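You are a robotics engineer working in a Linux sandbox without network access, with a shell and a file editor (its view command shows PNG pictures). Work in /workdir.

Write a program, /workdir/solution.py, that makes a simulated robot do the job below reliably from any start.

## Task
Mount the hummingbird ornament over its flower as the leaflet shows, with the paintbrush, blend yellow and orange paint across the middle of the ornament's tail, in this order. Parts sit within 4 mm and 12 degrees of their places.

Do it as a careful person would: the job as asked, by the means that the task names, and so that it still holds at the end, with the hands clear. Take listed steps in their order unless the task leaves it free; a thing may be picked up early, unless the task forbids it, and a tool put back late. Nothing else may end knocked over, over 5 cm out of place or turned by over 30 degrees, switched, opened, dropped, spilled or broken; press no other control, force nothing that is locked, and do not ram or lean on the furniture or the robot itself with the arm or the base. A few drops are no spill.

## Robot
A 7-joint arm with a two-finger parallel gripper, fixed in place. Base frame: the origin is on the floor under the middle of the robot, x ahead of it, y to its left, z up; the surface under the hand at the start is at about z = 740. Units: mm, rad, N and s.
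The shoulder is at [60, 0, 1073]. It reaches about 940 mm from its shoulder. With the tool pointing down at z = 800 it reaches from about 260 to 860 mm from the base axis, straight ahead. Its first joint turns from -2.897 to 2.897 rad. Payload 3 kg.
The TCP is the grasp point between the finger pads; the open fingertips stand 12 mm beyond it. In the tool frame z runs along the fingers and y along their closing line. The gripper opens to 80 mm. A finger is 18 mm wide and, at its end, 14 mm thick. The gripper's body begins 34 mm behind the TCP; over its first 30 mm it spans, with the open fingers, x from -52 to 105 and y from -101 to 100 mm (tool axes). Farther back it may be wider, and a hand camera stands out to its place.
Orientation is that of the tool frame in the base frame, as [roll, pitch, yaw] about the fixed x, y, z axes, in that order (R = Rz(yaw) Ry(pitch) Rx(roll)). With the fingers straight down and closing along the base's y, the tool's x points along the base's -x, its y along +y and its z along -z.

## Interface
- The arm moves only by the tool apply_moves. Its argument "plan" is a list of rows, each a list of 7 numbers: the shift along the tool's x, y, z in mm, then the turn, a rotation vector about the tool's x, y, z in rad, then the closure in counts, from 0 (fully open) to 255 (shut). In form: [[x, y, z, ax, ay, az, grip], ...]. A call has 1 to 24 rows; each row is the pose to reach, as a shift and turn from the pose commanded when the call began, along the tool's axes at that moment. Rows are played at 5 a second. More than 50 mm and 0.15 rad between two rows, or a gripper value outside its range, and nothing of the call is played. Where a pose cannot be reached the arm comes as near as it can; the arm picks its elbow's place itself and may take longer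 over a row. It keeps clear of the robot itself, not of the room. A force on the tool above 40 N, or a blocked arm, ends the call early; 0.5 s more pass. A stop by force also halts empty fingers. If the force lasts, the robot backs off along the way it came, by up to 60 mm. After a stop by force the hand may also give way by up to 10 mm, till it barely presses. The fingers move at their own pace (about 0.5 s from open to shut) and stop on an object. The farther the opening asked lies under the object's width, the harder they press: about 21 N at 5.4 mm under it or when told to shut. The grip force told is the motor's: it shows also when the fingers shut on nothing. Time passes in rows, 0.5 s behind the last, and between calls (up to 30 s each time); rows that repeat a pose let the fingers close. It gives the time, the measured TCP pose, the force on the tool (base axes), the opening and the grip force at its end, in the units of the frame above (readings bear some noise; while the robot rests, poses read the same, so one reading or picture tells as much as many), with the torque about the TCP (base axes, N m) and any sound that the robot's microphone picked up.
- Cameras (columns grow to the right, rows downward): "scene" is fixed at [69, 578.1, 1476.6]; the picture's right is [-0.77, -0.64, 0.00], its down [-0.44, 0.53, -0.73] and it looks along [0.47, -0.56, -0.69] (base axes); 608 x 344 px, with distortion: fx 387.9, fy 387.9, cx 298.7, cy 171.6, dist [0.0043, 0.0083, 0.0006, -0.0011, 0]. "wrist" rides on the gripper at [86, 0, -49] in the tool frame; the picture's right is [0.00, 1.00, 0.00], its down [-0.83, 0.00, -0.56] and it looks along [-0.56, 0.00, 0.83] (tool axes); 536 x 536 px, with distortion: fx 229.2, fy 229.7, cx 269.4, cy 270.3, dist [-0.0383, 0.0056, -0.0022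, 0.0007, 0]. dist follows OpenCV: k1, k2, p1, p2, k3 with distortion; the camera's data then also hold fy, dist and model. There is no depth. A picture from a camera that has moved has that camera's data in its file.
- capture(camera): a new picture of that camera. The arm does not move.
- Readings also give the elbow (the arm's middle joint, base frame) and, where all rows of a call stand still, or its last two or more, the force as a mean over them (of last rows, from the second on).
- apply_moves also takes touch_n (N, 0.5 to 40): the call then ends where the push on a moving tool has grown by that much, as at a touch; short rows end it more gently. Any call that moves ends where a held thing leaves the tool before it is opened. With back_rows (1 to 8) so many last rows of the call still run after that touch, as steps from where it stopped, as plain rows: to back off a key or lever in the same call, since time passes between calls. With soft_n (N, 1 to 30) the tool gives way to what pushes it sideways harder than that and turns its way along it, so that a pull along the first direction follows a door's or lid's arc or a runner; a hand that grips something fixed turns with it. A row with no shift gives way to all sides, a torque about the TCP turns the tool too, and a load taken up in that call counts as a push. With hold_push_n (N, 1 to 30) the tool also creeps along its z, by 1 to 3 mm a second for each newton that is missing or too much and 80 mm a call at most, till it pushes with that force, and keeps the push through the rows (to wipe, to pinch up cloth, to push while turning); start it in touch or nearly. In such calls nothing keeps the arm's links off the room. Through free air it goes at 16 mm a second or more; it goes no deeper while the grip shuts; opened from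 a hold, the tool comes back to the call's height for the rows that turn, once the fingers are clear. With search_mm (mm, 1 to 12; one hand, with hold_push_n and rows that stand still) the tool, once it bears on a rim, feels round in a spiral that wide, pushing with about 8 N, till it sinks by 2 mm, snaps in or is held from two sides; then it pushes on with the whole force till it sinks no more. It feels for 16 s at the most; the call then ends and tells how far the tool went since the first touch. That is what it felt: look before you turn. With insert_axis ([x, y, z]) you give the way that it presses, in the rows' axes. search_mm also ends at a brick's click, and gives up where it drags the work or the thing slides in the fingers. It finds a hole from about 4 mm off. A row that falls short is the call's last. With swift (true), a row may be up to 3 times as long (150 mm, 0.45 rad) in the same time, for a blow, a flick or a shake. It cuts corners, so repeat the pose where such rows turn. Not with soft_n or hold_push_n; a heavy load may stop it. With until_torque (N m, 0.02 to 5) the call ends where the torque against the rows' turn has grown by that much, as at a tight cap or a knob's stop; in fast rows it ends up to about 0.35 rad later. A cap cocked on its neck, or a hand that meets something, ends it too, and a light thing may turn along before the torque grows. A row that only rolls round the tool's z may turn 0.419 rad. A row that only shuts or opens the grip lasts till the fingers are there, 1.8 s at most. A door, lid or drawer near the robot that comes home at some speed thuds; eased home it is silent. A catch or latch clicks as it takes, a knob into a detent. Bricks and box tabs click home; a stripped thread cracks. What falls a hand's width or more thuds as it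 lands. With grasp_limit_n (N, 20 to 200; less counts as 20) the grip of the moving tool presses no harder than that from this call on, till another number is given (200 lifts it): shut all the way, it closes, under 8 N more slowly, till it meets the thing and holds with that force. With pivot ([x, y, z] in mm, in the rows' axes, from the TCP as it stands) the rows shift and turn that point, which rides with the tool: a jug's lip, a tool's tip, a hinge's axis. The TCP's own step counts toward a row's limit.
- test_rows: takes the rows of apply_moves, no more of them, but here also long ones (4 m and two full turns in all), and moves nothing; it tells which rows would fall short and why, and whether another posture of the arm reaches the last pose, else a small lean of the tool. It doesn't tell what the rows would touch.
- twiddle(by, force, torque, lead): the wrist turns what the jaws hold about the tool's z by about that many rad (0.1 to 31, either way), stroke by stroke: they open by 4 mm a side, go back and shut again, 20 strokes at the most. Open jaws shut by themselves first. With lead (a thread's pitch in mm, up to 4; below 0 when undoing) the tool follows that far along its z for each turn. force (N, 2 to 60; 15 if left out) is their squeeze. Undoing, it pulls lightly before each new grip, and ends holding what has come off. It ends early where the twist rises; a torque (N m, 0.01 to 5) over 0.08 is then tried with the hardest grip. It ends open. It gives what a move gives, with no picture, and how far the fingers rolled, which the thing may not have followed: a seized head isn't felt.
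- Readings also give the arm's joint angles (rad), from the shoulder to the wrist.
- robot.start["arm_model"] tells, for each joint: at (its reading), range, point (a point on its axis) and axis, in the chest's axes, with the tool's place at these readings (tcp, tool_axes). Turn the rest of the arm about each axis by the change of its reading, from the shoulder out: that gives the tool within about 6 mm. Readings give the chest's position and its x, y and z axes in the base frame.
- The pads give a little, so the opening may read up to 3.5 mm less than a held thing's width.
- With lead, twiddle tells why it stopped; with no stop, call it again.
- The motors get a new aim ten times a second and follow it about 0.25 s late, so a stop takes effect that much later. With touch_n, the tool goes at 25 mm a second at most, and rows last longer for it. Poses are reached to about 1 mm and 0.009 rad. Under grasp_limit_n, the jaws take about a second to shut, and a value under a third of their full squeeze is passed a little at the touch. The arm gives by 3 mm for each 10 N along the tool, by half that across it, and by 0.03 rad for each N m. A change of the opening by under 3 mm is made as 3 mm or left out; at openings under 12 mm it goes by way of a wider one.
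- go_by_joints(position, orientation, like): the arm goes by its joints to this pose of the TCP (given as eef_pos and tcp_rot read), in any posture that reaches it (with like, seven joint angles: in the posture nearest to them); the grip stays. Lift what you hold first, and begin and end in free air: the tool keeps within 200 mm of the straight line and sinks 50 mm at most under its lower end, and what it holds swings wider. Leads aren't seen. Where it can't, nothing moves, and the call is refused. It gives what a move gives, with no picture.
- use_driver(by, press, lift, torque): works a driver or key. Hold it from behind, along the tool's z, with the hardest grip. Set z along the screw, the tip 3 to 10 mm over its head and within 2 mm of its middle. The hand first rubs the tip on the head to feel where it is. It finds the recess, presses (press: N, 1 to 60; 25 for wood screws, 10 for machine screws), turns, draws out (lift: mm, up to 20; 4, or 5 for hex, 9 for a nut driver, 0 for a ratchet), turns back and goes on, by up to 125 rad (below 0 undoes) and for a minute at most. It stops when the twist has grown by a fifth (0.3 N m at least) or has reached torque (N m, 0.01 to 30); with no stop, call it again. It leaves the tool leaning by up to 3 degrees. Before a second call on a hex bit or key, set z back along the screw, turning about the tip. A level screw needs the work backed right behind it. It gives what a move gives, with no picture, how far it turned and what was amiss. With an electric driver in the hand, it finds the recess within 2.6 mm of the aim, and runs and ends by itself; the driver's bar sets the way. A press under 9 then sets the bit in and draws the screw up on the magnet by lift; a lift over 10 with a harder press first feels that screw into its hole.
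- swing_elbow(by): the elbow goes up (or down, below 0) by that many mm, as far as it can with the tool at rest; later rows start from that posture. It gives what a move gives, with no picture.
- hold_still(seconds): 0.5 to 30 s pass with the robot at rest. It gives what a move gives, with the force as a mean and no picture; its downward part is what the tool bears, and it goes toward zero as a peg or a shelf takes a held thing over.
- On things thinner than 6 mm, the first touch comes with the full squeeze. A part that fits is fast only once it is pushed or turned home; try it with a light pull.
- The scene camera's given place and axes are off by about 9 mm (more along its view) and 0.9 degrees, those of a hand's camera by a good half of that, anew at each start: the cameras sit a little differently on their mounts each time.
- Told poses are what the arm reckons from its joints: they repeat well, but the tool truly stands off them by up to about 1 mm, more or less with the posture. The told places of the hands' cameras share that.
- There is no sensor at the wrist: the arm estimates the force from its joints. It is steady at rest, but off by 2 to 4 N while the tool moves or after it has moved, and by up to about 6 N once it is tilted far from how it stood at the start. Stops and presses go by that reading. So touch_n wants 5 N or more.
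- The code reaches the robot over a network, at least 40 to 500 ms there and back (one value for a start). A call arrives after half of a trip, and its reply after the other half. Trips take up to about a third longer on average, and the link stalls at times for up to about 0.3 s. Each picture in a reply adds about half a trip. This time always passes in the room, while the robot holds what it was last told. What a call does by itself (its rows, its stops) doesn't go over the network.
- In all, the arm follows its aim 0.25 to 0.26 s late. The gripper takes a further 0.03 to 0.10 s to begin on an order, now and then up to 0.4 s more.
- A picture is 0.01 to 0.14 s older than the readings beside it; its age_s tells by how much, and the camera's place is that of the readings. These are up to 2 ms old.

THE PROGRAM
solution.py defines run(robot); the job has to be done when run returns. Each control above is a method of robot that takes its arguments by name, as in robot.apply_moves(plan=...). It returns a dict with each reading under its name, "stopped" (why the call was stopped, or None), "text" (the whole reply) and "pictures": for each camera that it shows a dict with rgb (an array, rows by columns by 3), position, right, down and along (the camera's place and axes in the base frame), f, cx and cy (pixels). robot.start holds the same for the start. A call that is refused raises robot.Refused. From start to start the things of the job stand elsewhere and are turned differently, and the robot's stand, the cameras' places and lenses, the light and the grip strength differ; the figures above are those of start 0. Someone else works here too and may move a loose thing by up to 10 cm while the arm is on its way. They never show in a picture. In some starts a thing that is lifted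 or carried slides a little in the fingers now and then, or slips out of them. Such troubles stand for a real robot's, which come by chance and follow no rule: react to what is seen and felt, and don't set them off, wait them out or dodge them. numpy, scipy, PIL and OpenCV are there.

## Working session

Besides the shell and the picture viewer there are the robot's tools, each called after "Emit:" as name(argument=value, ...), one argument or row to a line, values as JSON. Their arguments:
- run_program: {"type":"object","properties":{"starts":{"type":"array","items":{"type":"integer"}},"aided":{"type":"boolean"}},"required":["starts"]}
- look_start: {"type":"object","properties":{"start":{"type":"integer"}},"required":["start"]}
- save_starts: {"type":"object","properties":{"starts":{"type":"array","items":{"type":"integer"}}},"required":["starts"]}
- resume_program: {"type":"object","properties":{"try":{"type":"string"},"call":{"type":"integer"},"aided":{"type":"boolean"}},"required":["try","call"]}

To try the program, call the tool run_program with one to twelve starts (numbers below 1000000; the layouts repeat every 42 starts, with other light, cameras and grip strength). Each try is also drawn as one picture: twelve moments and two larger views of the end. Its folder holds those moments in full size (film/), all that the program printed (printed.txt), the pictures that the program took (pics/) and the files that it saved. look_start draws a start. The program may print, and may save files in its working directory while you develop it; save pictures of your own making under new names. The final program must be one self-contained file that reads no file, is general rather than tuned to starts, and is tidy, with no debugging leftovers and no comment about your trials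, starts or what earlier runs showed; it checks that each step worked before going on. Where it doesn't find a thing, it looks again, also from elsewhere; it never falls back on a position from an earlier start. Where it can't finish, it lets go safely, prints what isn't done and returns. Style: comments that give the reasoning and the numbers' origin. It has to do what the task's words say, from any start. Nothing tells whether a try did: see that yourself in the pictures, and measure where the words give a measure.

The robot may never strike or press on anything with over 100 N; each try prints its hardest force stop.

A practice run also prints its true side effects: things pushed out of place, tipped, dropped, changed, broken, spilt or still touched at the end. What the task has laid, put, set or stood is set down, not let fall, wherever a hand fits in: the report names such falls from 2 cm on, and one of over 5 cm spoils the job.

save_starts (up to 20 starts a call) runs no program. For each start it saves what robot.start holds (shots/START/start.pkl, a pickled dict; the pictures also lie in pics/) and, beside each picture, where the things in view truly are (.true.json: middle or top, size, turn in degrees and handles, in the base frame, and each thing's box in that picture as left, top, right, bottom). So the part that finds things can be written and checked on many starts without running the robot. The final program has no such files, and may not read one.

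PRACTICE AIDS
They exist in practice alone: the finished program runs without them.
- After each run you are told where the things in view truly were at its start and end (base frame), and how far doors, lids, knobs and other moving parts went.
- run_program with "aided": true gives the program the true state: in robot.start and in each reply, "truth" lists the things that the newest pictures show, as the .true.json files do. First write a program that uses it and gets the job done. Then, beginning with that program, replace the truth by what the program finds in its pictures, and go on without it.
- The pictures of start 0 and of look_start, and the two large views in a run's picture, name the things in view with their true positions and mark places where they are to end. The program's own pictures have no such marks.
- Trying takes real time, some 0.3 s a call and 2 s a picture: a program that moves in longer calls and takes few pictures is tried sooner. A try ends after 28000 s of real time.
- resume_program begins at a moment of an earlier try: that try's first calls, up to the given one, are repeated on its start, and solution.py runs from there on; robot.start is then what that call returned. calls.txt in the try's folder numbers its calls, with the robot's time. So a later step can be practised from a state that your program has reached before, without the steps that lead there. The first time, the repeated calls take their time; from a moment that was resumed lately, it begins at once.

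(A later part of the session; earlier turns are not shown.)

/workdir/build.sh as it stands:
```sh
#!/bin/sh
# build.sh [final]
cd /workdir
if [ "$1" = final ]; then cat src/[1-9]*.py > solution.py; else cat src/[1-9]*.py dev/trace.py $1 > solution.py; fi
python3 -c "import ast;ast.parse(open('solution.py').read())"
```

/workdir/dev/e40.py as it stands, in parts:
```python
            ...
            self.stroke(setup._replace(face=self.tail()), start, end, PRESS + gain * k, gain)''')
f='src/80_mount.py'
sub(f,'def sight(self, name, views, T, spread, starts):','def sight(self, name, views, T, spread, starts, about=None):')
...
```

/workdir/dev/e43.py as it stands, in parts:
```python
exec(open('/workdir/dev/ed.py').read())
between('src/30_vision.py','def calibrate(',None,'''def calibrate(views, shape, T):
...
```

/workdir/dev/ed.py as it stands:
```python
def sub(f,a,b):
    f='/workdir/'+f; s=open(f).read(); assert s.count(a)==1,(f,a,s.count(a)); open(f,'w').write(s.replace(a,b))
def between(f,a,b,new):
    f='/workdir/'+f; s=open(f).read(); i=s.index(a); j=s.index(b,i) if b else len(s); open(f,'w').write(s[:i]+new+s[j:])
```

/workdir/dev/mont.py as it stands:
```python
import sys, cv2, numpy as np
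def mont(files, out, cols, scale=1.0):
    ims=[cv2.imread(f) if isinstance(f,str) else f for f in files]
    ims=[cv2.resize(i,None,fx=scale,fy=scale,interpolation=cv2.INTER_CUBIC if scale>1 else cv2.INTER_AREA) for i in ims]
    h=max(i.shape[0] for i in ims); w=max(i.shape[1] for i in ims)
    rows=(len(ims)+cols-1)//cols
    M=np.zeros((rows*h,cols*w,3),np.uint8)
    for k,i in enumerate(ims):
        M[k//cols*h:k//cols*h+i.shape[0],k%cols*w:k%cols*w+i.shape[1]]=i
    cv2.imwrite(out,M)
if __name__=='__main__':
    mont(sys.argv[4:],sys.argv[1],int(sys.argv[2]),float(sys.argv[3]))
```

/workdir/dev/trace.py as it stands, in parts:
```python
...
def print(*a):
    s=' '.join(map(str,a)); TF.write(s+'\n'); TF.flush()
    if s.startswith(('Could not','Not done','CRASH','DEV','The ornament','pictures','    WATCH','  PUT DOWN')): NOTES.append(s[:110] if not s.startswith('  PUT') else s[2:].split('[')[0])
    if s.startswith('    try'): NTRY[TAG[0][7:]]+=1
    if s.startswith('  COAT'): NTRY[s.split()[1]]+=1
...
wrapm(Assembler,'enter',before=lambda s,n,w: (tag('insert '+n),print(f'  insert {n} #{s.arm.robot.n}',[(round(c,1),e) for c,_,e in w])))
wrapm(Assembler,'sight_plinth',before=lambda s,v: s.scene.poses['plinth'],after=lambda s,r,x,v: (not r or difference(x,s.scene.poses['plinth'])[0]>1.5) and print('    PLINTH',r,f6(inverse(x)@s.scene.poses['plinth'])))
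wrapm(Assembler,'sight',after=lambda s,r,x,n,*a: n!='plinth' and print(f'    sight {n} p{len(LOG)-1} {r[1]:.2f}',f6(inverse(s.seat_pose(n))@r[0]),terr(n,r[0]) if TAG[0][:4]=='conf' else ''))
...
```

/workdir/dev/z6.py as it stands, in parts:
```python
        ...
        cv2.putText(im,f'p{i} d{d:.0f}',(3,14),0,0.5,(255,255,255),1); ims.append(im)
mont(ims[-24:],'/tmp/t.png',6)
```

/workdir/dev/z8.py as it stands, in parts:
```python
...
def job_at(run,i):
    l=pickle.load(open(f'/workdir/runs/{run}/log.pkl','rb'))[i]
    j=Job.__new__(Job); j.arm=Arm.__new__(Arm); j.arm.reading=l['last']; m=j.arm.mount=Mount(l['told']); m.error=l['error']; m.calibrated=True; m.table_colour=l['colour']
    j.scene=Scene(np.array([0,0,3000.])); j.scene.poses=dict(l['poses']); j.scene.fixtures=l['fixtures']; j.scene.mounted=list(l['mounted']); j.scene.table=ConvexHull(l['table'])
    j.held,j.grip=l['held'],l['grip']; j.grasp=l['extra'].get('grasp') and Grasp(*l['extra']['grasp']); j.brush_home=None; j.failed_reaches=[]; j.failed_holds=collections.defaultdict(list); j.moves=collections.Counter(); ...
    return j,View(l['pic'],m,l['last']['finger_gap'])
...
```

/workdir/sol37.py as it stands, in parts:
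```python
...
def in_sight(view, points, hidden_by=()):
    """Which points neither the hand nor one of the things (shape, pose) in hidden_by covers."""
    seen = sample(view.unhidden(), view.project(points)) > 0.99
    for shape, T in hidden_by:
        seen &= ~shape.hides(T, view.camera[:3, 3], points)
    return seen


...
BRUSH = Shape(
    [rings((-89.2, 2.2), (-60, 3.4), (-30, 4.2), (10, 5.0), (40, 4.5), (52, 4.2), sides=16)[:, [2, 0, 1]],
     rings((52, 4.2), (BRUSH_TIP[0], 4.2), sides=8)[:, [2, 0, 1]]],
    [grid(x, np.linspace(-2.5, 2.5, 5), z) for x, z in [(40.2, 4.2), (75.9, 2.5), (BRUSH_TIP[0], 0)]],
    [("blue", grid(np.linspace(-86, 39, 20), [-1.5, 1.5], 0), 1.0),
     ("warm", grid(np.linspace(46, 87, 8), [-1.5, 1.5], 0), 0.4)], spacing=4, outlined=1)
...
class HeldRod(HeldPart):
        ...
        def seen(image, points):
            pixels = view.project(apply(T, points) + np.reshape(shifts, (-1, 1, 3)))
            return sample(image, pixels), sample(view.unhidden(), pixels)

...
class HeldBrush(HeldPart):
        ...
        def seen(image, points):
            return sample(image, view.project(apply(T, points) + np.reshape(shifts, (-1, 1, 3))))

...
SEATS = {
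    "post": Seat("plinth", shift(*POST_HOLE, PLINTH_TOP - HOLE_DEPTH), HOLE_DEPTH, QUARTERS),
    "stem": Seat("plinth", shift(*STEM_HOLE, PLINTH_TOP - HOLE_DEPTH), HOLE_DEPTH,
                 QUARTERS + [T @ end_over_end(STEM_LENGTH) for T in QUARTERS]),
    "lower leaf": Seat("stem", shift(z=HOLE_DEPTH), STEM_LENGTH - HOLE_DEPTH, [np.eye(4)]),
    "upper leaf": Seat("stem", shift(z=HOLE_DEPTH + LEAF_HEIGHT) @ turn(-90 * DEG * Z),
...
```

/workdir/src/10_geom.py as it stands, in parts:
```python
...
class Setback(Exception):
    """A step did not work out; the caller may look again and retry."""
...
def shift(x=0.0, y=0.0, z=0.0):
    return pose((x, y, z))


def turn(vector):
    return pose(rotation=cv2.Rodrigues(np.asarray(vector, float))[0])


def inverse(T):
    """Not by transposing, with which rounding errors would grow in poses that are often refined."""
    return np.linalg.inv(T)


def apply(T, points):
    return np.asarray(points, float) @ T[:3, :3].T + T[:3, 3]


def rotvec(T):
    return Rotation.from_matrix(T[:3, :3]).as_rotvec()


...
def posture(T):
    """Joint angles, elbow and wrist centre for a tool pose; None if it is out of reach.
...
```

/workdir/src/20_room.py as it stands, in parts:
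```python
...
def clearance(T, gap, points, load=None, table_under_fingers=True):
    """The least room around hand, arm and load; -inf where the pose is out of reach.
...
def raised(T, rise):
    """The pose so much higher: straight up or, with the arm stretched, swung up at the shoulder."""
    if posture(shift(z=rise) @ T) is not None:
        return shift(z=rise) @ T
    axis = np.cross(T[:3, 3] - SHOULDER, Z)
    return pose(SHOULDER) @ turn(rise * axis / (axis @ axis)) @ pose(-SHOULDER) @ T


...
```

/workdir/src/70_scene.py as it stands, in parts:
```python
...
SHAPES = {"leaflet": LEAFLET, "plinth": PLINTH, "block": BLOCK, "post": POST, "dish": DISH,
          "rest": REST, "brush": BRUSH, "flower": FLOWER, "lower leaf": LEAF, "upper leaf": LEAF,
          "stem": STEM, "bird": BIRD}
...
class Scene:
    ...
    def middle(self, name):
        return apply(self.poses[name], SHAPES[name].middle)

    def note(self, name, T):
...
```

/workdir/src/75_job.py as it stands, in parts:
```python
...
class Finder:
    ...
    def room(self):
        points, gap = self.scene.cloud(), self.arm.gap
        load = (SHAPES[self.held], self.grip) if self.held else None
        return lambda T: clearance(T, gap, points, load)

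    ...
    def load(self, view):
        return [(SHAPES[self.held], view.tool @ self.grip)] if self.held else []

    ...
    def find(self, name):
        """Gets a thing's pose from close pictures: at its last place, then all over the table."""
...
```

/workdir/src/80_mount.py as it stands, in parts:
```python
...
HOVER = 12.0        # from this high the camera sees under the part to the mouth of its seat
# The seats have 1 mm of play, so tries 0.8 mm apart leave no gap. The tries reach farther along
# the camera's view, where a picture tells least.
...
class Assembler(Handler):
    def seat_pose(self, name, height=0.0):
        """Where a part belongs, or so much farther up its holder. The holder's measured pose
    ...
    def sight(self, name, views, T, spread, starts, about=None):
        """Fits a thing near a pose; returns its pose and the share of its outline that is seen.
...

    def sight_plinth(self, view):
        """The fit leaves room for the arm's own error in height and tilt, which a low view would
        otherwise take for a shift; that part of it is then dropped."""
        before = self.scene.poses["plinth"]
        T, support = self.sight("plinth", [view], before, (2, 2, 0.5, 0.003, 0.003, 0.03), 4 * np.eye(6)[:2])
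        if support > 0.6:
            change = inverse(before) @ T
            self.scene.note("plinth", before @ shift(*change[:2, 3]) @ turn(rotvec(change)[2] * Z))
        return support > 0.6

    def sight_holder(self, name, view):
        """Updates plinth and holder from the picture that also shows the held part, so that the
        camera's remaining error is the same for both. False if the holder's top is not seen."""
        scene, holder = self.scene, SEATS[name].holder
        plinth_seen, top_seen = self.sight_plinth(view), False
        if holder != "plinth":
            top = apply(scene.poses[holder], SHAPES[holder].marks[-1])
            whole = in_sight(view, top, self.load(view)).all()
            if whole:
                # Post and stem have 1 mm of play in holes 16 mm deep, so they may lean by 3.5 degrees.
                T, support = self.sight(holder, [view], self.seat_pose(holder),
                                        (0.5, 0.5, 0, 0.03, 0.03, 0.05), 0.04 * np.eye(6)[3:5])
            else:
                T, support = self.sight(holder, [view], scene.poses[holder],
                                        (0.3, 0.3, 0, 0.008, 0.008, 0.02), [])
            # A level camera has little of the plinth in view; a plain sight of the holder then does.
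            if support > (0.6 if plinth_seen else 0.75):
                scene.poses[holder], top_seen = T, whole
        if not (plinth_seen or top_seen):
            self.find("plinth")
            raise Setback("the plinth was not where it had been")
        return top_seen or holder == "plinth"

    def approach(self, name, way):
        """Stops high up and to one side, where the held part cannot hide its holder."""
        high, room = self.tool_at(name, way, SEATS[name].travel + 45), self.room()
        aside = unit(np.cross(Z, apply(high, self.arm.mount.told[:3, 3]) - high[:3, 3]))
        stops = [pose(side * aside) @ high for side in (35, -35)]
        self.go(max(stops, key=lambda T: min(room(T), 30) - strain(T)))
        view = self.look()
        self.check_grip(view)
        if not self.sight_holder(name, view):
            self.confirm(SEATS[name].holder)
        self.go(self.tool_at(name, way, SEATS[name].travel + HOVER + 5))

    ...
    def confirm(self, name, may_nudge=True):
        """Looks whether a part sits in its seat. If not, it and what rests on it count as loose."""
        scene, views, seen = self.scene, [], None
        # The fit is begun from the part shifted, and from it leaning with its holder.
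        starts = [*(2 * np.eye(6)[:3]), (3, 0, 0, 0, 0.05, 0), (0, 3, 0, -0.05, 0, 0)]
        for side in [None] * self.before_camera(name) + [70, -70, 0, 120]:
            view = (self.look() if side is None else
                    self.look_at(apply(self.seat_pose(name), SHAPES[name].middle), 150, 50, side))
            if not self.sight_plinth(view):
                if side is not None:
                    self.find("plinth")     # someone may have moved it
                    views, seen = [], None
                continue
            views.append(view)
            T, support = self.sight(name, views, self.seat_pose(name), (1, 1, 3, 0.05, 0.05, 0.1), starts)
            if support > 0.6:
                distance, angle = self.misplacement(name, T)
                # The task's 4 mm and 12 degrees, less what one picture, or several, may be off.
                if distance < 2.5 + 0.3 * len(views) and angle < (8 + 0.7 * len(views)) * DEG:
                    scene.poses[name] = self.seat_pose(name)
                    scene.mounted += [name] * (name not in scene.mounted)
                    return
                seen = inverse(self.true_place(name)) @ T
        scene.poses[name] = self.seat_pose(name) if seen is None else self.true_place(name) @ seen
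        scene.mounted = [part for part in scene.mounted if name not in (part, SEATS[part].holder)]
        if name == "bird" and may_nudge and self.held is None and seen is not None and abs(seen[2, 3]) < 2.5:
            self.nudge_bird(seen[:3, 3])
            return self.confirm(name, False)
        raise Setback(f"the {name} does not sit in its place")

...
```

```bash
cd /workdir; python - <<'E'
exec(open('dev/ed.py').read())
between('src/80_mount.py','    def sight_plinth','    def approach','''    def sight_plinth(self, view):
        """Updates the plinth if it is seen, and returns the share of its outline that is. The fit
        leaves room for the arm's own error in height and tilt, which a low view would otherwise
        take for a shift; that part of it is then dropped."""
        before = self.scene.poses["plinth"]
        T, support = self.sight("plinth", [view], before, (2, 2, 0.5, 0.003, 0.003, 0.03), 4 * np.eye(6)[:2])
        if support > SEEN:
            change = inverse(before) @ T
            self.scene.note("plinth", before @ shift(*change[:2, 3]) @ turn(rotvec(change)[2] * Z))
        return support

    def sight_holder(self, name, view):
        """Updates plinth and holder from the picture that also shows the held part, so that the
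        camera's remaining error is the same for both. False if the holder's top is not seen."""
        scene, holder = self.scene, SEATS[name].holder
        plinth_support, top_seen = self.sight_plinth(view), False
        if holder != "plinth" and plinth_support > SEEN - 0.15:
            top = apply(scene.poses[holder], SHAPES[holder].marks[-1])
            whole = in_sight(view, top, self.load(view)).all()
            if whole:
                # Post and stem have 1 mm of play in holes 16 mm deep, so they may lean by 3.5 degrees.
                T, support = self.sight(holder, [view], self.seat_pose(holder),
                                        (0.5, 0.5, 0, 0.03, 0.03, 0.05), 0.04 * np.eye(6)[3:5])
            else:
                T, support = self.sight(holder, [view], scene.poses[holder],
                                        (0.3, 0.3, 0, 0.008, 0.008, 0.02), [])
            if support > SEEN:
                scene.poses[holder], top_seen = T, whole
        # A level camera has only a corner of the plinth in view; the holder then bears it out.
        if plinth_support <= SEEN and not top_seen:
            self.find("plinth")
            raise Setback("the plinth was not where it had been")
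        return top_seen or holder == "plinth"

''')
sub('src/80_mount.py','            if not self.sight_plinth(view):\n','            if self.sight_plinth(view) <= SEEN:\n')
sub('src/80_mount.py','''            if support > 0.6:
                distance, angle = self.misplacement''','''            if support > SEEN:
                distance, angle = self.misplacement''')
sub('src/80_mount.py','''# The seats have 1 mm of play, so tries''','''SEEN = 0.6          # of its outline: a thing in its place mostly shows 0.9, one that is not 0.3
# The seats have 1 mm of play, so tries''')
sub('dev/trace.py',"(not r or difference","(r<=0.6 or difference")
E
./build.sh final; cd dev; python z8.py
```

```text
   plinth 0.56
   post 0.62
62 True
   plinth 0.54
   post 0.69
66 True
   plinth 0.55
   post 0.75
70 True
71 [8.   0.04] 17.0 [6. 0. 6.] 0.04
  go 20
0.39
76 [8.   0.04] 32.8 [6. 0. 6.] 0.03
  go 18
0.44
88 [8.   0.04] 120.3 [0. 0. 8.] 0.02
  go 15
0.2
```

```bash
cd /workdir; ./build.sh
```

```text
(no output)
```

Emit:
run_program(
  starts=[4224,4227,4202,4203,4204,4206,4208,4209],
  aided=true,
)

```text
start 4224: the program ran to its end; ended at 680 s after 302 calls; force stops 0; side effects: none; picture: runs/041_start4224/film.png
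truly, at the start (base frame, mm): slate plinth middle [409.0, 685.0, 750.0], turned 90.0 degrees; oak post middle [236.0, 735.0, 789.0], turned 11.0 degrees; flower stem middle [286.0, 744.0, 778.0], turned 11.0 degrees; clay leaf middle [151.0, 558.0, 746.0], turned -89.0 degrees; clay leaf middle [276.0, 519.0, 746.0], turned -11.0 degrees; clay flower middle [367.0, 513.0, 755.0], turned -161.0 degrees; hummingbird ornament middle [126.0, 760.0, 763.0], turned -160.0 degrees; paintbrush middle [607.0, 523.0, 751.0], turned 107.0 degrees; drying block middle [212.0, 731.0, 749.0], turned 11.0 degrees
truly, at the end (base frame, mm): slate plinth middle [409.0, 685.0, 750.0], turned 90.0 degrees; oak post middle [404.0, 650.0, 789.0], turned 90.0 degrees; clay leaf middle [417.0, 737.0, 766.0], turned 89.0 degrees; clay leaf middle [438.0, 716.0, 778.0], turned 0.0 degrees; clay flower middle [417.0, 716.0, 815.0], turned 90.0 degrees; hummingbird ornament middle [401.0, 658.0, 849.0], turned 90.0 degrees; paintbrush middle [608.0, 524.0, 752.0], turned 107.0 degrees; drying block middle [212.0, 731.0, 749.0], turned 10.0 degrees; paint dish middle [609.0, 554.0, 745.0], turned 122.0 degrees; leaflet middle [487.0, 958.0, 873.0], turned 5.0 degrees
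PUT DOWN bird #161  | PUT DOWN brush #280  | The ornament is mounted and its tail painted. | pictures 102 real 1211 robot 680.2 {'post': 1, 'stem': 3, 'lower leaf': 1, 'upper leaf': 1, 'flower': 1, 'bird': 1, 'yellow': 1, 'orange': 2} FINAL flow 0.0 t0 orna 1.0 t0 l2 1.8 t5

start 4227: the program ran to its end; ended at 705 s after 324 calls; force stops 0; side effects: none; picture: runs/041_start4227/film.png
truly, at the start (base frame, mm): slate plinth middle [749.0, 128.0, 750.0], turned 63.0 degrees; oak post middle [728.0, 356.0, 789.0], turned -99.0 degrees; flower stem middle [720.0, 307.0, 778.0], turned -99.0 degrees; clay leaf middle [554.0, 445.0, 746.0], turned -136.0 degrees; clay leaf middle [478.0, 345.0, 746.0], turned 70.0 degrees; clay flower middle [627.0, 300.0, 755.0], turned -35.0 degrees; hummingbird ornament middle [788.0, 459.0, 763.0], turned 98.0 degrees; paintbrush middle [650.0, -231.0, 745.0], turned -59.0 degrees
truly, at the end (base frame, mm): slate plinth middle [670.0, 171.0, 750.0], turned 66.0 degrees; oak post middle [652.0, 141.0, 789.0], turned -114.0 degrees; clay leaf middle [709.0, 186.0, 778.0], turned -25.0 degrees; clay leaf middle [698.0, 214.0, 766.0], turned 65.0 degrees; clay flower middle [690.0, 195.0, 815.0], turned 65.0 degrees; hummingbird ornament middle [653.0, 149.0, 849.0], turned 66.0 degrees; paintbrush middle [650.0, -231.0, 745.0], turned -59.0 degrees; paint dish middle [666.0, -49.0, 745.0], turned -3.0 degrees; drying block middle [731.0, 381.0, 749.0], turned -99.0 degrees; leaflet middle [959.0, 36.0, 873.0], turned -93.0 degrees; brush rest middle [604.0, -160.0, 750.0], turned 8.0 degrees
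Could not find the things: the hand camera could not be calibrated. | PUT DOWN bird #198  | PUT DOWN brush #303  | The ornament is mounted and its tail painted. | pictures 116 real 1269 robot 704.9 {'post': 2, 'stem': 2, 'lower leaf': 1, 'upper leaf': 1, 'flower': 2, 'bird': 1, 'yellow': 1, 'orange': 1} FINAL flow 1.1 t0 orna 0.4 t0 l2 2.6 t5

start 4202: the program ran to its end; ended at 666 s after 295 calls; force stops 1, the hardest at 40 N; side effects: none; picture: runs/041_start4202/film.png
truly, at the start (base frame, mm): slate plinth middle [519.0, 230.0, 750.0], turned 19.0 degrees; oak post middle [640.0, 395.0, 789.0], turned -90.0 degrees; flower stem middle [640.0, 345.0, 778.0], turned -90.0 degrees; clay leaf middle [545.0, 355.0, 746.0], turned -73.0 degrees; clay leaf middle [463.0, 393.0, 746.0], turned -136.0 degrees; clay flower middle [676.0, 252.0, 755.0], turned -122.0 degrees; hummingbird ornament middle [779.0, 468.0, 758.0], turned 154.0 degrees; paintbrush middle [502.0, -34.0, 753.0], turned 93.0 degrees; drying block middle [640.0, 420.0, 749.0], turned -90.0 degrees
truly, at the end (base frame, mm): slate plinth middle [519.0, 230.0, 750.0], turned 19.0 degrees; oak post middle [485.0, 223.0, 789.0], turned -71.0 degrees; clay leaf middle [558.0, 212.0, 778.0], turned -70.0 degrees; clay leaf middle [571.0, 240.0, 766.0], turned 20.0 degrees; clay flower middle [551.0, 232.0, 815.0], turned -71.0 degrees; hummingbird ornament middle [491.0, 227.0, 849.0], turned 19.0 degrees; paintbrush middle [503.0, -28.0, 752.0], turned 93.0 degrees; paint dish middle [508.0, 20.0, 745.0], turned -30.0 degrees; drying block middle [640.0, 420.0, 749.0], turned -90.0 degrees; leaflet middle [848.0, 154.0, 873.0], turned -94.0 degrees
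    WATCH moved brush 20 | PUT DOWN bird #163  |     WATCH moved brush 20 | PUT DOWN brush #274  | The ornament is mounted and its tail painted. | pictures 100 real 1200 robot 665.6 {'post': 1, 'stem': 2, 'lower leaf': 1, 'upper leaf': 1, 'flower': 1, 'bird': 1, 'yellow': 1, 'orange': 1} FINAL flow 0.5 t0 orna 0.9 t0 l2 2.3 t5

start 4203: the program ran to its end; ended at 987 s after 324 calls; force stops 0; side effects: none; picture: runs/041_start4203/film.png
truly, at the start (base frame, mm): slate plinth middle [601.0, 53.0, 750.0], turned 98.0 degrees; oak post middle [640.0, 245.0, 789.0], turned -90.0 degrees; flower stem middle [640.0, 195.0, 778.0], turned -90.0 degrees; clay leaf middle [711.0, 202.0, 746.0], turned 91.0 degrees; clay leaf middle [506.0, 54.0, 746.0], turned -91.0 degrees; clay flower middle [355.0, 278.0, 755.0], turned 169.0 degrees; hummingbird ornament middle [531.0, 230.0, 758.0], turned -5.0 degrees; paintbrush middle [599.0, -223.0, 745.0], turned -1.0 degrees; paint dish middle [599.0, -122.0, 745.0], turned -4.0 degrees; drying block middle [640.0, 270.0, 749.0], turned -90.0 degrees
truly, at the end (base frame, mm): slate plinth middle [601.0, 53.0, 750.0], turned 98.0 degrees; oak post middle [601.0, 18.0, 789.0], turned -172.0 degrees; clay leaf middle [602.0, 106.0, 766.0], turned 98.0 degrees; clay leaf middle [626.0, 87.0, 778.0], turned 8.0 degrees; clay flower middle [606.0, 85.0, 815.0], turned -173.0 degrees; hummingbird ornament middle [598.0, 26.0, 849.0], turned 98.0 degrees; paintbrush middle [599.0, -224.0, 745.0], turned -1.0 degrees; paint dish middle [588.0, -95.0, 745.0], turned -7.0 degrees; drying block middle [640.0, 270.0, 749.0], turned -90.0 degrees; leaflet middle [856.0, 15.0, 873.0], turned -86.0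 degrees
e tail orange: no free way for the arm. | PUT DOWN brush #244  | Could not paint the tail orange: no free way for the arm. | PUT DOWN brush #252  | Could not paint the tail orange: no free way for the arm. | PUT DOWN brush #260  | Could not paint the tail orange: no free way for the arm. | PUT DOWN brush #268  | Could not paint the tail orange: no free way for the arm. | PUT DOWN brush #276  | Could not paint the tail orange: no free way for the arm. | PUT DOWN brush #284  | Could not paint the tail orange: no free way for the arm. | PUT DOWN brush #292  | Could not paint the tail orange: no free way for the arm. | PUT DOWN brush #300  | Could not paint the tail orange: no free way for the arm. | PUT DOWN brush #308  | Could not paint the tail orange: no free way for the arm. | PUT DOWN brush #310  | Not done: paint the tail orange; check the ornament | pictures 110 real 3246 robot 986.8 {'post': 1, 'stem': 1, 'lower leaf': 1, 'upper leaf': 1, 'flower': 2, 'bird': 1, 'yellow': 1} FINAL flow 1.4 t0 orna 0.7 t0 l2 2.3 t5

start 4204: the program ran to its end; ended at 808 s after 306 calls; force stops 0; side effects: none; picture: runs/041_start4204/film.png
truly, at the start (base frame, mm): slate plinth middle [482.0, 139.0, 750.0], turned -120.0 degrees; oak post middle [715.0, 339.0, 789.0], turned -89.0 degrees; flower stem middle [716.0, 289.0, 778.0], turned -89.0 degrees; clay leaf middle [603.0, 385.0, 746.0], turned 63.0 degrees; clay leaf middle [472.0, 435.0, 746.0], turned -50.0 degrees; clay flower middle [621.0, 80.0, 755.0], turned 16.0 degrees; hummingbird ornament middle [784.0, 481.0, 758.0], turned -52.0 degrees; paintbrush middle [728.0, -256.0, 745.0], turned 30.0 degrees; paint dish middle [526.0, -38.0, 745.0], turned -7.0 degrees;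 drying block middle [715.0, 364.0, 749.0], turned -89.0 degrees; leaflet middle [890.0, 86.0, 873.0], turned -85.0 degrees
truly, at the end (base frame, mm): slate plinth middle [482.0, 139.0, 750.0], turned -120.0 degrees; oak post middle [504.0, 166.0, 789.0], turned -120.0 degrees; clay leaf middle [441.0, 127.0, 778.0], turned 150.0 degrees; clay leaf middle [449.0, 98.0, 766.0], turned -120.0 degrees; clay flower middle [460.0, 116.0, 815.0], turned 60.0 degrees; hummingbird ornament middle [502.0, 159.0, 849.0], turned -120.0 degrees; paintbrush middle [728.0, -255.0, 745.0], turned 30.0 degrees; paint dish middle [522.0, -35.0, 745.0], turned -7.0 degrees
PUT DOWN bird #168  | PUT DOWN brush #286  | The ornament is mounted and its tail painted. | pictures 104 real 1353 robot 806.8 {'post': 1, 'stem': 1, 'lower leaf': 1, 'upper leaf': 1, 'flower': 2, 'bird': 1, 'yellow': 1, 'orange': 2} FINAL flow 0.5 t0 orna 0.5 t0 l2 2.1 t5

start 4206: the program ran to its end; ended at 887 s after 382 calls; force stops 1, the hardest at 43 N; side effects: none; picture: runs/041_start4206/film.png
truly, at the start (base frame, mm): slate plinth middle [643.0, 43.0, 750.0], turned 26.0 degrees; oak post middle [647.0, 287.0, 789.0], turned -88.0 degrees; flower stem middle [649.0, 237.0, 778.0], turned -88.0 degrees; clay leaf middle [508.0, 388.0, 746.0], turned -56.0 degrees; clay leaf middle [479.0, 162.0, 746.0], turned 171.0 degrees; clay flower middle [504.0, 248.0, 755.0], turned -73.0 degrees; hummingbird ornament middle [735.0, 351.0, 758.0], turned -101.0 degrees; paintbrush middle [493.0, -175.0, 753.0], turned 161.0 degrees; paint dish middle [534.0, -160.0, 745.0], turned -5.0 degrees; brush rest middle [620.0, -280.0, 750.0], turned 0.0 degrees
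truly, at the end (base frame, mm): slate plinth middle [643.0, 43.0, 750.0], turned 26.0 degrees; oak post middle [610.0, 32.0, 789.0], turned -64.0 degrees; clay leaf middle [693.0, 59.0, 766.0], turned 25.0 degrees; clay leaf middle [683.0, 30.0, 778.0], turned -63.0 degrees; clay flower middle [675.0, 49.0, 815.0], turned -154.0 degrees; hummingbird ornament middle [616.0, 37.0, 849.0], turned 26.0 degrees; paintbrush middle [491.0, -175.0, 753.0], turned 161.0 degrees; leaflet middle [885.0, 23.0, 873.0], turned -87.0 degrees; paint dish middle [523.0, -175.0, 745.0], turned -1.0 degrees; drying block middle [646.0, 312.0, 749.0], turned -88.0 degrees; brush rest middle [620.0, -280.0, 750.0], turned 0.0 degrees
PUT DOWN post #41  | Could not mount the post: the arm was stopped on its way. | Could not mount the post: the arm was stopped on its way. | Could not mount the stem: the arm was stopped on its way. | PUT DOWN stem #121  |     WATCH moved flower 95 | Could not mount the flower: the flower is not where it was. | Could not paint the tail orange: the orange paint was not where it had been. | PUT DOWN brush #362  | The ornament is mounted and its tail painted. | pictures 129 real 1544 robot 886.4 {'post': 3, 'stem': 1, 'lower leaf': 1, 'upper leaf': 1, 'flower': 1, 'bird': 1, 'yellow': 1, 'orange': 2} FINAL flow 0.7 t1 orna 0.6 t0 l2 2.1 t5

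start 4208: the program ran to its end; ended at 603 s after 263 calls; force stops 0; side effects: none; picture: runs/041_start4208/film.png
truly, at the start (base frame, mm): slate plinth middle [483.0, 12.0, 750.0], turned 160.0 degrees; oak post middle [694.0, 247.0, 789.0], turned -84.0 degrees; flower stem middle [699.0, 198.0, 778.0], turned -84.0 degrees; clay leaf middle [575.0, 157.0, 746.0], turned -51.0 degrees; clay leaf middle [625.0, -21.0, 746.0], turned -38.0 degrees; clay flower middle [571.0, 407.0, 755.0], turned -146.0 degrees; hummingbird ornament middle [443.0, 229.0, 758.0], turned 134.0 degrees; paintbrush middle [694.0, 45.0, 745.0], turned -97.0 degrees; paint dish middle [598.0, -163.0, 745.0], turned 8.0 degrees
truly, at the end (base frame, mm): slate plinth middle [483.0, 12.0, 750.0], turned 160.0 degrees; oak post middle [514.0, -4.0, 789.0], turned -20.0 degrees; clay leaf middle [437.0, 37.0, 766.0], turned 161.0 degrees; clay leaf middle [464.0, 50.0, 778.0], turned 71.0 degrees; clay flower middle [457.0, 31.0, 815.0], turned 164.0 degrees; hummingbird ornament middle [506.0, -3.0, 849.0], turned 160.0 degrees; paintbrush middle [694.0, 45.0, 745.0], turned -97.0 degrees; paint dish middle [594.0, -158.0, 745.0], turned 7.0 degrees
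PUT DOWN brush #244  | The ornament is mounted and its tail painted. | pictures 95 real 1150 robot 602.9 {'post': 1, 'stem': 1, 'lower leaf': 1, 'upper leaf': 1, 'flower': 1, 'bird': 1, 'yellow': 1, 'orange': 2} FINAL flow 1.0 t0 orna 0.8 t0 l2 1.9 t5

start 4209: the program ran to its end; ended at 612 s after 280 calls; force stops 0; side effects: none; picture: runs/041_start4209/film.png
truly, at the start (base frame, mm): slate plinth middle [507.0, -25.0, 750.0], turned 61.0 degrees; oak post middle [721.0, 198.0, 789.0], turned -76.0 degrees; flower stem middle [733.0, 149.0, 778.0], turned -76.0 degrees; clay leaf middle [474.0, 280.0, 746.0], turned -118.0 degrees; clay leaf middle [736.0, 20.0, 746.0], turned -3.0 degrees; clay flower middle [507.0, 188.0, 755.0], turned -123.0 degrees; hummingbird ornament middle [747.0, 410.0, 758.0], turned 138.0 degrees; paintbrush middle [528.0, -273.0, 745.0], turned 144.0 degrees; paint dish middle [701.0, -174.0, 745.0], turned 4.0 degrees
truly, at the end (base frame, mm): slate plinth middle [507.0, -25.0, 750.0], turned 61.0 degrees; oak post middle [485.0, -52.0, 789.0], turned -119.0 degrees; clay leaf middle [539.0, 17.0, 766.0], turned 62.0 degrees; clay leaf middle [547.0, -12.0, 778.0], turned -29.0 degrees; clay flower middle [529.0, -1.0, 815.0], turned -119.0 degrees; hummingbird ornament middle [487.0, -45.0, 849.0], turned 61.0 degrees; paintbrush middle [528.0, -274.0, 745.0], turned 144.0 degrees; paint dish middle [701.0, -169.0, 745.0], turned 3.0 degrees; brush rest middle [670.0, -280.0, 750.0], turned 0.0 degrees
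PUT DOWN brush #247  | Could not put the brush back: the arm was stopped on its way. | PUT DOWN brush #261  | The ornament is mounted and its tail painted. | pictures 98 real 1150 robot 611.6 {'post': 1, 'stem': 1, 'lower leaf': 2, 'upper leaf': 1, 'flower': 1, 'bird': 1, 'yellow': 1, 'orange': 1} FINAL flow 0.8 t0 orna 0.8 t0 l2 1.7 t5
```

```bash
cd /workdir; ./build.sh final; sed -n '/PAINT yellow/,$p' runs/041_start4203/trace.txt | grep -v "sight\|   off" | cut -c1-200 | head -60; for s in 4202 4206 4209; do echo ---- $s; grep -B3 -A3 "OUT OF REACH\|stopped on its way\|force on the tool was\|above 40\|rose\|exceed" runs/041_start$s/trace.txt | cut -c1-220 | head -70; done
```

```text
PAINT yellow # 188
found dish p76 [601.0, -123.0, 744.0] tilt 0 truth d[2.1, -0.6, -0.5] yaw-4.0 tilt0 z[740.0, 749.0]
found brush p78 [599.0, -224.0, 745.0] tilt 2 truth d[0.4, -0.6, -0.4] yaw-1.0 tilt2 z[737.0, 752.0]
  take brush #204 at [22.0, 1.1, 10.9] z [0.0, -0.1, -0.99] y [0.0, -0.99, 0.1]
    #211 1 {'grasp_limit_n': 25.0} -> z757.1 gap8.2 F[0.9, -3.4, -1.3] 
  hover #213 dipp 0.1 brush dir in face [0.51, -0.63, -0.59] side -0.46 strain 0.0 aside [13.0, 8.0, 18.0]
    grip p81 q0.97 [0.2, -0.3] -0.6 truth d[1.0, -0.6, -0.0] yaw-60.0 tilt37 z[756.0, 873.0]
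    grip p82 q0.95 [-0.3, -0.2] 0.9 truth d[0.9, -0.9, -0.2] yaw-60.0 tilt36 z[758.0, 870.0]
  hover #219 stro 2.7 brush dir in face [-0.58, -0.03, -0.81] side -0.02 strain 0.0 aside [-15.0, -3.0, 18.0]
    grip p83 q0.91 [-0.2, 0.1] 0.1 truth d[1.4, -0.5, -0.3] yaw-80.0 tilt36 z[867.0, 981.0]
    tints p83  [0.0, 0.0, 0.0, 0.0, 0.0, 0.0, 0.0] nan 0
    grip p84 q0.95 [-0.6, -0.3] 1.6 truth d[1.1, -0.8, 0.4] yaw-80.0 tilt34 z[869.0, 978.0]
    tints p84  [1.1, 1.2, 1.2, 1.2, 1.1, 1.0, 0.6] nan 0
  COAT yellow 0 thin 0
PAINT orange # 230
  hover #231 dipp 0.1 brush dir in face [0.39, -0.71, -0.59] side -0.51 strain 0.0 aside [14.0, 5.0, 18.0]
    grip p85 q0.87 [0.2, -0.2] 0.3 truth d[1.5, -0.5, -0.1] yaw-69.0 tilt35 z[757.0, 869.0]
    grip p86 q0.94 [-0.2, 0.2] 0.4 truth d[0.9, -0.7, -0.1] yaw-70.0 tilt36 z[756.0, 870.0]
  PUT DOWN brush #236 [400.0, 350.0, 745.0] [-0.0, -0.0, -90.0]
Could not paint the tail orange: no free way for the arm.
PAINT orange # 238
  hover #239 dipp 0.1 brush dir in face [0.39, -0.71, -0.59] side -0.51 strain 0.0 aside [14.0, 5.0, 18.0]
    grip p87 q0.94 [-0.0, 0.1] 0.1 truth d[1.5, 0.1, -0.9] yaw-70.0 tilt36 z[757.0, 870.0]
    grip p88 q0.95 [-0.1, -0.0] 0.4 truth d[0.9, 0.2, -0.8] yaw-70.0 tilt36 z[758.0, 870.0]
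  PUT DOWN brush #244 [400.0, 350.0, 745.0] [-0.0, -0.0, -90.0]
Could not paint the tail orange: no free way for the arm.
PAINT orange # 246
  hover #247 dipp 0.1 brush dir in face [0.39, -0.71, -0.59] side -0.51 strain 0.0 aside [14.0, 5.0, 18.0]
    grip p89 q0.96 [0.1, -0.1] 0.0 truth d[1.4, -0.3, -1.0] yaw-70.0 tilt36 z[757.0, 870.0]
    grip p90 q0.91 [-0.1, -0.2] 0.6 truth d[0.9, -0.7, -0.5] yaw-70.0 tilt35 z[758.0, 870.0]
  PUT DOWN brush #252 [400.0, 350.0, 745.0] [-0.0, -0.0, -90.0]
Could not paint the tail orange: no free way for the arm.
PAINT orange # 254
  hover #255 dipp 0.1 brush dir in face [0.39, -0.71, -0.59] side -0.51 strain 0.0 aside [14.0, 5.0, 18.0]
    grip p91 q0.92 [0.1, -0.1] 0.1 truth d[0.8, -0.8, -0.1] yaw-70.0 tilt36 z[757.0, 871.0]
    grip p92 q0.90 [-0.4, -0.1] 0.6 truth d[0.9, -0.5, 0.2] yaw-70.0 tilt35 z[758.0, 870.0]
  PUT DOWN brush #260 [400.0, 350.0, 748.0] [0.0, 0.0, 0.0]
Could not paint the tail orange: no free way for the arm.
PAINT orange # 262
  hover #263 dipp 0.1 brush dir in face [0.39, -0.71, -0.59] side -0.51 strain 0.0 aside [14.0, 5.0, 18.0]
    grip p93 q0.90 [0.0, -0.1] 0.1 truth d[1.2, -0.8, 0.1] yaw-70.0 tilt36 z[757.0, 870.0]
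    grip p94 q0.91 [-0.0, -0.1] 0.3 truth d[1.6, -0.7, 0.2] yaw-70.0 tilt36 z[758.0, 870.0]
  PUT DOWN brush #268 [400.0, 350.0, 748.0] [0.0, 0.0, 0.0]
Could not paint the tail orange: no free way for the arm.
PAINT orange # 270
  hover #271 dipp 0.1 brush dir in face [0.39, -0.71, -0.59] side -0.51 strain 0.0 aside [14.0, 5.0, 18.0]
    grip p95 q0.96 [0.3, -0.2] 0.3 truth d[1.4, -0.6, -0.1] yaw-70.0 tilt36 z[756.0, 870.0]
    grip p96 q0.95 [-0.1, 0.0] 0.1 truth d[1.0, -1.3, -0.1] yaw-70.0 tilt36 z[757.0, 871.0]
  PUT DOWN brush #276 [400.0, 350.0, 748.0] [0.0, 0.0, 0.0]
Could not paint the tail orange: no free way for the arm.
PAINT orange # 278
  hover #279 dipp 0.1 brush dir in face [0.39, -0.71, -0.59] side -0.51 strain 0.0 aside [14.0, 5.0, 18.0]
    grip p97 q0.96 [0.0, -0.0] 0.0 truth d[0.9, -0.9, 0.0] yaw-70.0 tilt36 z[757.0, 871.0]
    grip p98 q0.93 [-0.4, 0.2] 0.5 truth d[1.8, -1.0, 0.3] yaw-70.0 tilt36 z[757.0, 870.0]
  PUT DOWN brush #284 [400.0, 350.0, 748.0] [0.0, 0.0, 0.0]
Could not paint the tail orange: no free way for the arm.
PAINT orange # 286
  hover #287 dipp 0.1 brush dir in face [0.39, -0.71, -0.59] side -0.51 strain 0.0 aside [14.0, 5.0, 18.0]
    grip p99 q0.95 [0.0, -0.1] 0.1 truth d[1.7, -0.9, -0.3] yaw-70.0 tilt36 z[757.0, 871.0]
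    grip p100 q0.93 [-0.1, -0.0] 0.7 truth d[1.2, -0.3, 0.1] yaw-70.0 tilt35 z[758.0, 869.0]
---- 4202
---- 4206
  insert post #39 [(0.0, 0)]
  PUT DOWN post #41 [425.0, -350.0, 740.0] [0.0, 0.0, 0.0]
    #42 24 {} -> z871.6 gap0.0 F[0.7, 2.6, -0.2] stopped in row 1: the held thing left the tool; the commanded pose is 
Could not mount the post: the arm was stopped on its way.
    #44 15 {} -> z857.9 gap0.0 F[1.0, 1.7, 3.5] stopped in row 15: the force on the tool passed its limit at 43 N (the
Could not mount the post: the arm was stopped on its way.
  overview p 18
found post p28 [692.0, 53.0, 767.0] tilt 90 truth d[-0.1, 1.3, -0.2] yaw-64.0 tilt90 z[760.0, 774.0]
  take post #67 at [13.0, 0.0, 68.0] z [-1.0, 0.0, -0.0] y [0.0, 1.0, 0.0]
--
    #107 1 {'grasp_limit_n': 25.0} -> z790.5 gap8.0 F[-0.1, 1.2, 0.5] 
  insert stem #108 [(0.0, 0)]
    #109 10 {} -> z840.1 gap0.0 F[-0.4, 1.9, -0.5] stopped in row 5: the held thing left the tool; the commanded pose is 
Could not mount the stem: the arm was stopped on its way.
found stem p43 [657.0, 146.0, 744.0] tilt 90 truth d[-0.3, 0.6, -0.1] yaw72.0 tilt90 z[740.0, 748.0]
  take stem #114 at [12.2, 0.0, 50.4] z [-0.94, 0.0, -0.34] y [0.0, -1.0, 0.0]
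    #120 1 {'grasp_limit_n': 25.0} -> z756.7 gap6.6 F[0.1, 0.9, -0.7] 
---- 4209
  COAT orange 0 thin 0
  PUT DOWN brush #247 [527.22, -273.33, 744.58] [1.8, -0.6, 144.3]
    #249 24 {} -> z945.9 gap0.0 F[0.4, -1.0, -0.7] stopped in row 18: the held thing left the tool; the commanded pose is
Could not put the brush back: the arm was stopped on its way.
found brush p86 [534.0, -226.0, 744.0] tilt 2 truth d[-0.7, -0.3, -0.6] yaw179.0 tilt2 z[737.0, 752.0]
  take brush #254 at [8.3, 0.0, 9.8] z [0.17, 0.0, -0.98] y [0.0, -1.0, 0.0]
    #260 1 {'grasp_limit_n': 25.0} -> z754.6 gap8.7 F[0.8, -1.3, 0.2] 
```

```bash
cd /workdir; grep -n "^    #" runs/041_start4202/trace.txt | grep -v grasp_limit | cut -c1-220
```

```text
77:    #167 18 {'touch_n': 5.5} -> z784.5 gap3.9 F[-1.4, -1.2, -1.6] stopped in row 18: the force on the tool changed by as much as was ask
136:    #279 18 {'touch_n': 5.5} -> z758.3 gap9.0 F[-0.7, 1.0, 1.6] stopped in row 18: the force on the tool changed by as much as was ask
```

```bash
cd /workdir; sed -n 1,32p runs/041_start4206/trace.txt | cut -c1-200; sed -n 38,48p runs/041_start4206/calls.txt | tr '\n' '|'; cd dev; python - <<'E'
from z8 import *
from mont import mont
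L=pickle.load(open('/workdir/runs/041_start4206/log.pkl','rb'))
ims=[]
for i in range(14,20):
    l=L[i]; print(i,l['n'],l['tag'],l['last']['eef_pos'],l['held']); im=l['pic']['rgb'][...,::-1].copy(); cv2.putText(im,str(i),(5,40),0,1.4,(0,255,255),3); ims.append(im)
mont(ims,'/tmp/t.png',3,0.8)
for i in (86,):
    j,v=job_at('041_start4203',i); room=j.room(); T=j.arm.pose
    print('4203',T[:3,3].round(),posture(T)[0].round(2),[round(room(raised(T,h)),1) for h in range(0,260,15)])
    for n in j.scene.poses:
        pts=apply(j.scene.poses[n],SHAPES[n].cloud); print(n,j.scene.middle(n).round(),round(min(clearance(raised(T,h),9,pts,(BRUSH,j.grip)) for h in range(0,260,15)),1))
E
sed -n 60,80p /workdir/runs/041_start4202/trace.txt | cut -c1-200; grep -n "try #\|home at" /workdir/runs/041_start4202/trace.txt
```

```text
  overview p 0
bearings 13 cam [4.29, 2.42, -7.86] [0.2, 0.0, -0.2] missing []
found post p14 [646.0, 288.0, 789.0] tilt 0 truth d[-0.5, 1.2, 0.0] yaw-88.0 tilt0 z[744.0, 834.0]
  take post #32 at [0.0, 0.0, 68.0] z [0.0, -0.17, -0.98] y [1.0, 0.0, 0.0]
    #38 1 {'grasp_limit_n': 25.0} -> z812.4 gap14.0 F[-1.9, 0.7, 0.6] 
  insert post #39 [(0.0, 0)]
  PUT DOWN post #41 [425.0, -350.0, 740.0] [0.0, 0.0, 0.0]
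    #42 24 {} -> z871.6 gap0.0 F[0.7, 2.6, -0.2] stopped in row 1: the held thing left the tool; the commanded pose is 
Could not mount the post: the arm was stopped on its way.
    #44 15 {} -> z857.9 gap0.0 F[1.0, 1.7, 3.5] stopped in row 15: the force on the tool passed its limit at 43 N (the
Could not mount the post: the arm was stopped on its way.
  overview p 18
found post p28 [692.0, 53.0, 767.0] tilt 90 truth d[-0.1, 1.3, -0.2] yaw-64.0 tilt90 z[760.0, 774.0]
  take post #67 at [13.0, 0.0, 68.0] z [-1.0, 0.0, -0.0] y [0.0, 1.0, 0.0]
    #74 1 {'grasp_limit_n': 25.0} -> z779.1 gap13.6 F[0.5, 1.3, 1.5] 
  insert post #75 [(np.float64(1.3), 0)]
    grip p31 q0.94 [-0.5, -0.5] 0.4 truth d[-0.3, -0.2, -0.8] yaw-64.0 tilt0 z[805.0, 895.0]
    grip p32 q0.96 [0.0, -0.1] -0.1 truth d[-0.3, 0.6, -1.0] yaw-64.0 tilt0 z[778.0, 868.0]
    grip p33 q0.98 [0.1, -0.1] 0.1 truth d[-0.3, -0.4, -1.4] yaw-64.0 tilt0 z[772.0, 863.0]
    try #85 [0.0, 0.0, 0.0] rim -1.9
    grip p34 q0.97 [0.0, -0.0] 0.4 truth d[-0.0, 0.4, -1.1] yaw-63.0 tilt0 z[764.0, 854.0]
    grip p35 q0.99 [0.2, -0.2] 0.1 truth d[0.3, 0.5, -0.9] yaw-63.0 tilt0 z[773.0, 863.0]
    try #90 [0.0, 0.0, 0.0] rim -1.4
    grip p36 q0.98 [-0.0, 0.1] -0.0 truth d[0.6, 0.4, -0.4] yaw-64.0 tilt1 z[763.0, 853.0]
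    try #92 [-0.4, 0.7, 0.0] IN
    home at -0.5 F1.6
    sight post p37 0.96 [0.12, 0.11, -0.2] [0.5, 0.2, 0.5] truth d[-0.2, -0.2, -0.6] yaw-64.0 tilt0 z[744.0, 834.0]
      off 0.5 0.8
found stem p39 [648.0, 238.0, 778.0] tilt 0 truth d[-0.8, 1.0, 0.0] yaw-88.0 tilt0 z[744.0, 812.0]
  take stem #101 at [0.0, 0.0, 46.0] z [0.17, 0.0, -0.98] y [0.0, -1.0, 0.0]
    #107 1 {'grasp_limit_n': 25.0} -> z790.5 gap8.0 F[-0.1, 1.2, 0.5] 
  insert stem #108 [(0.0, 0)]
38 83.1 s apply_moves|39 85.7 s apply_moves|40 89.4 s apply_moves|41 89.5 s capture|42 104.6 s apply_moves|43 106.2 s hold_still|44 109.9 s apply_moves|45 111.5 s hold_still|46 114.1 s apply_moves|47 114.2 s capture|48 116.3 s apply_moves|14 32 find post [645.4, 267.4, 883.5] None
15 35 take post [654.3, 288.9, 856.6] None
16 37 take post [646.1, 287.4, 812.4] None
17 41 insert post [640.0, 47.1, 871.3] post
18 47 survey [492.5, 97.4, 1131.6] None
19 49 survey [393.1, 278.2, 1074.2] None
4203 [574. -43. 808.] [-0.24  0.56  0.    2.02  0.63  1.08 -2.62] [np.float64(12.7), np.float64(2.5), np.float64(-1.9), np.float64(2.3), np.float64(13.8), np.float64(22.6), np.float64(32.8), np.float64(45.7), np.float64(56.8), np.float64(68.0), np.float64(78.9), np.float64(90.1), np.float64(101.6), np.float64(113.8), np.float64(126.6), 100.0, 100.0, 100.0]
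leaflet [859.  13. 872.] 17.0
block [641. 269. 749.] 17.0
dish [ 601. -123.  744.] 12.7
rest [ 571. -279.  750.] 17.0
plinth [602.  52. 750.] 17.0
post [602.  17. 789.] 17.0
stem [606.  84. 778.] 17.0
lower leaf [604. 104. 766.] 17.0
upper leaf [626.  87. 779.] 17.0
flower [606.  84. 815.] 17.0
bird [599.  26. 850.] -1.9
  insert flower #139 [(0.0, 0), (0.0, 0)]
    grip p52 q0.94 [-0.2, -0.4] -1.0 truth d[0.7, 0.5, 0.8] yaw-71.0 tilt0 z[857.0, 887.0]
    sight stem p52 1.00 [0.06, -0.07, 0.0] [0.8, 1.0, 0.9] 
    grip p53 q0.96 [0.1, -0.0] 0.0 truth d[1.0, 0.8, 0.4] yaw-70.0 tilt1 z[829.0, 859.0]
    sight stem p53 0.91 [0.1, -0.05, -0.0] [0.8, 1.1, 1.0] 
    grip p54 q0.95 [-0.1, 0.0] 0.2 truth d[1.4, 0.3, 0.0] yaw-70.0 tilt1 z[823.0, 854.0]
    sight stem p54 0.99 [0.13, -0.04, -0.0] [0.7, 1.2, 1.0] 
    try #146 [0.0, 0.0, 0.0] IN
    home at 0.4 F-0.3
    straightened [-0.8, 0.8, -0.2]
    sight flower p55 1.01 [0.7, -0.12, 0.26] [-0.0, 0.2, 0.4] truth d[1.7, 0.2, 0.4] yaw-71.0 tilt0 z[800.0, 830.0]
      off 0.3 0.4
found bird p57 [779.0, 469.0, 758.0] tilt 52 truth d[-0.5, 0.7, -0.0] yaw154.0 tilt51 z[685.0, 830.0]
  take bird #156 at [4.0, -23.0, 48.5] z [-0.17, 0.74, -0.65] y [0.0, 0.66, 0.75]
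    #162 1 {'grasp_limit_n': 25.0} -> z790.0 gap4.3 F[-1.8, 1.8, 7.9] 
  PUT DOWN bird #163 [347.25, 410.67, 742.65] [-37.3, 36.4, -12.8]
    grip p60 q0.91 [-1.2, -0.0] -1.1 truth d[2.4, -0.5, -1.3] yaw-29.0 tilt52 z[715.0, 861.0]
    #167 18 {'touch_n': 5.5} -> z784.5 gap3.9 F[-1.4, -1.2, -1.6] stopped in row 18: the force on the tool changed by as much as was ask
found bird p62 [374.0, 425.0, 758.0] tilt 51 truth d[0.7, -1.0, -0.2] yaw-27.0 tilt51 z[685.0, 830.0]
  take bird #175 at [4.0, -23.0, 48.5] z [0.5, 0.65, -0.57] y [0.0, 0.66, 0.75]
    #182 1 {'grasp_limit_n': 25.0} -> z785.8 gap3.1 F[-0.8, 0.8, 0.5] 
10:    try #46 [0.0, 0.0, 0.0] IN
11:    home at 0.5 F-0.5
21:    try #70 [0.0, 0.0, 0.0] rim -0.7
24:    try #74 [0.0, 0.0, 0.0] IN
25:    home at 0.6 F0.2
38:    try #98 [0.0, 0.0, 0.0] IN
39:    home at 3.5 F-0.3
53:    try #122 [0.0, 0.0, 0.0] IN
54:    home at 0.5 F1.4
67:    try #146 [0.0, 0.0, 0.0] IN
68:    home at 0.4 F-0.3
90:    try #192 [0.0, 0.0, 0.0] IN
91:    home at 0.1 F1.5
```

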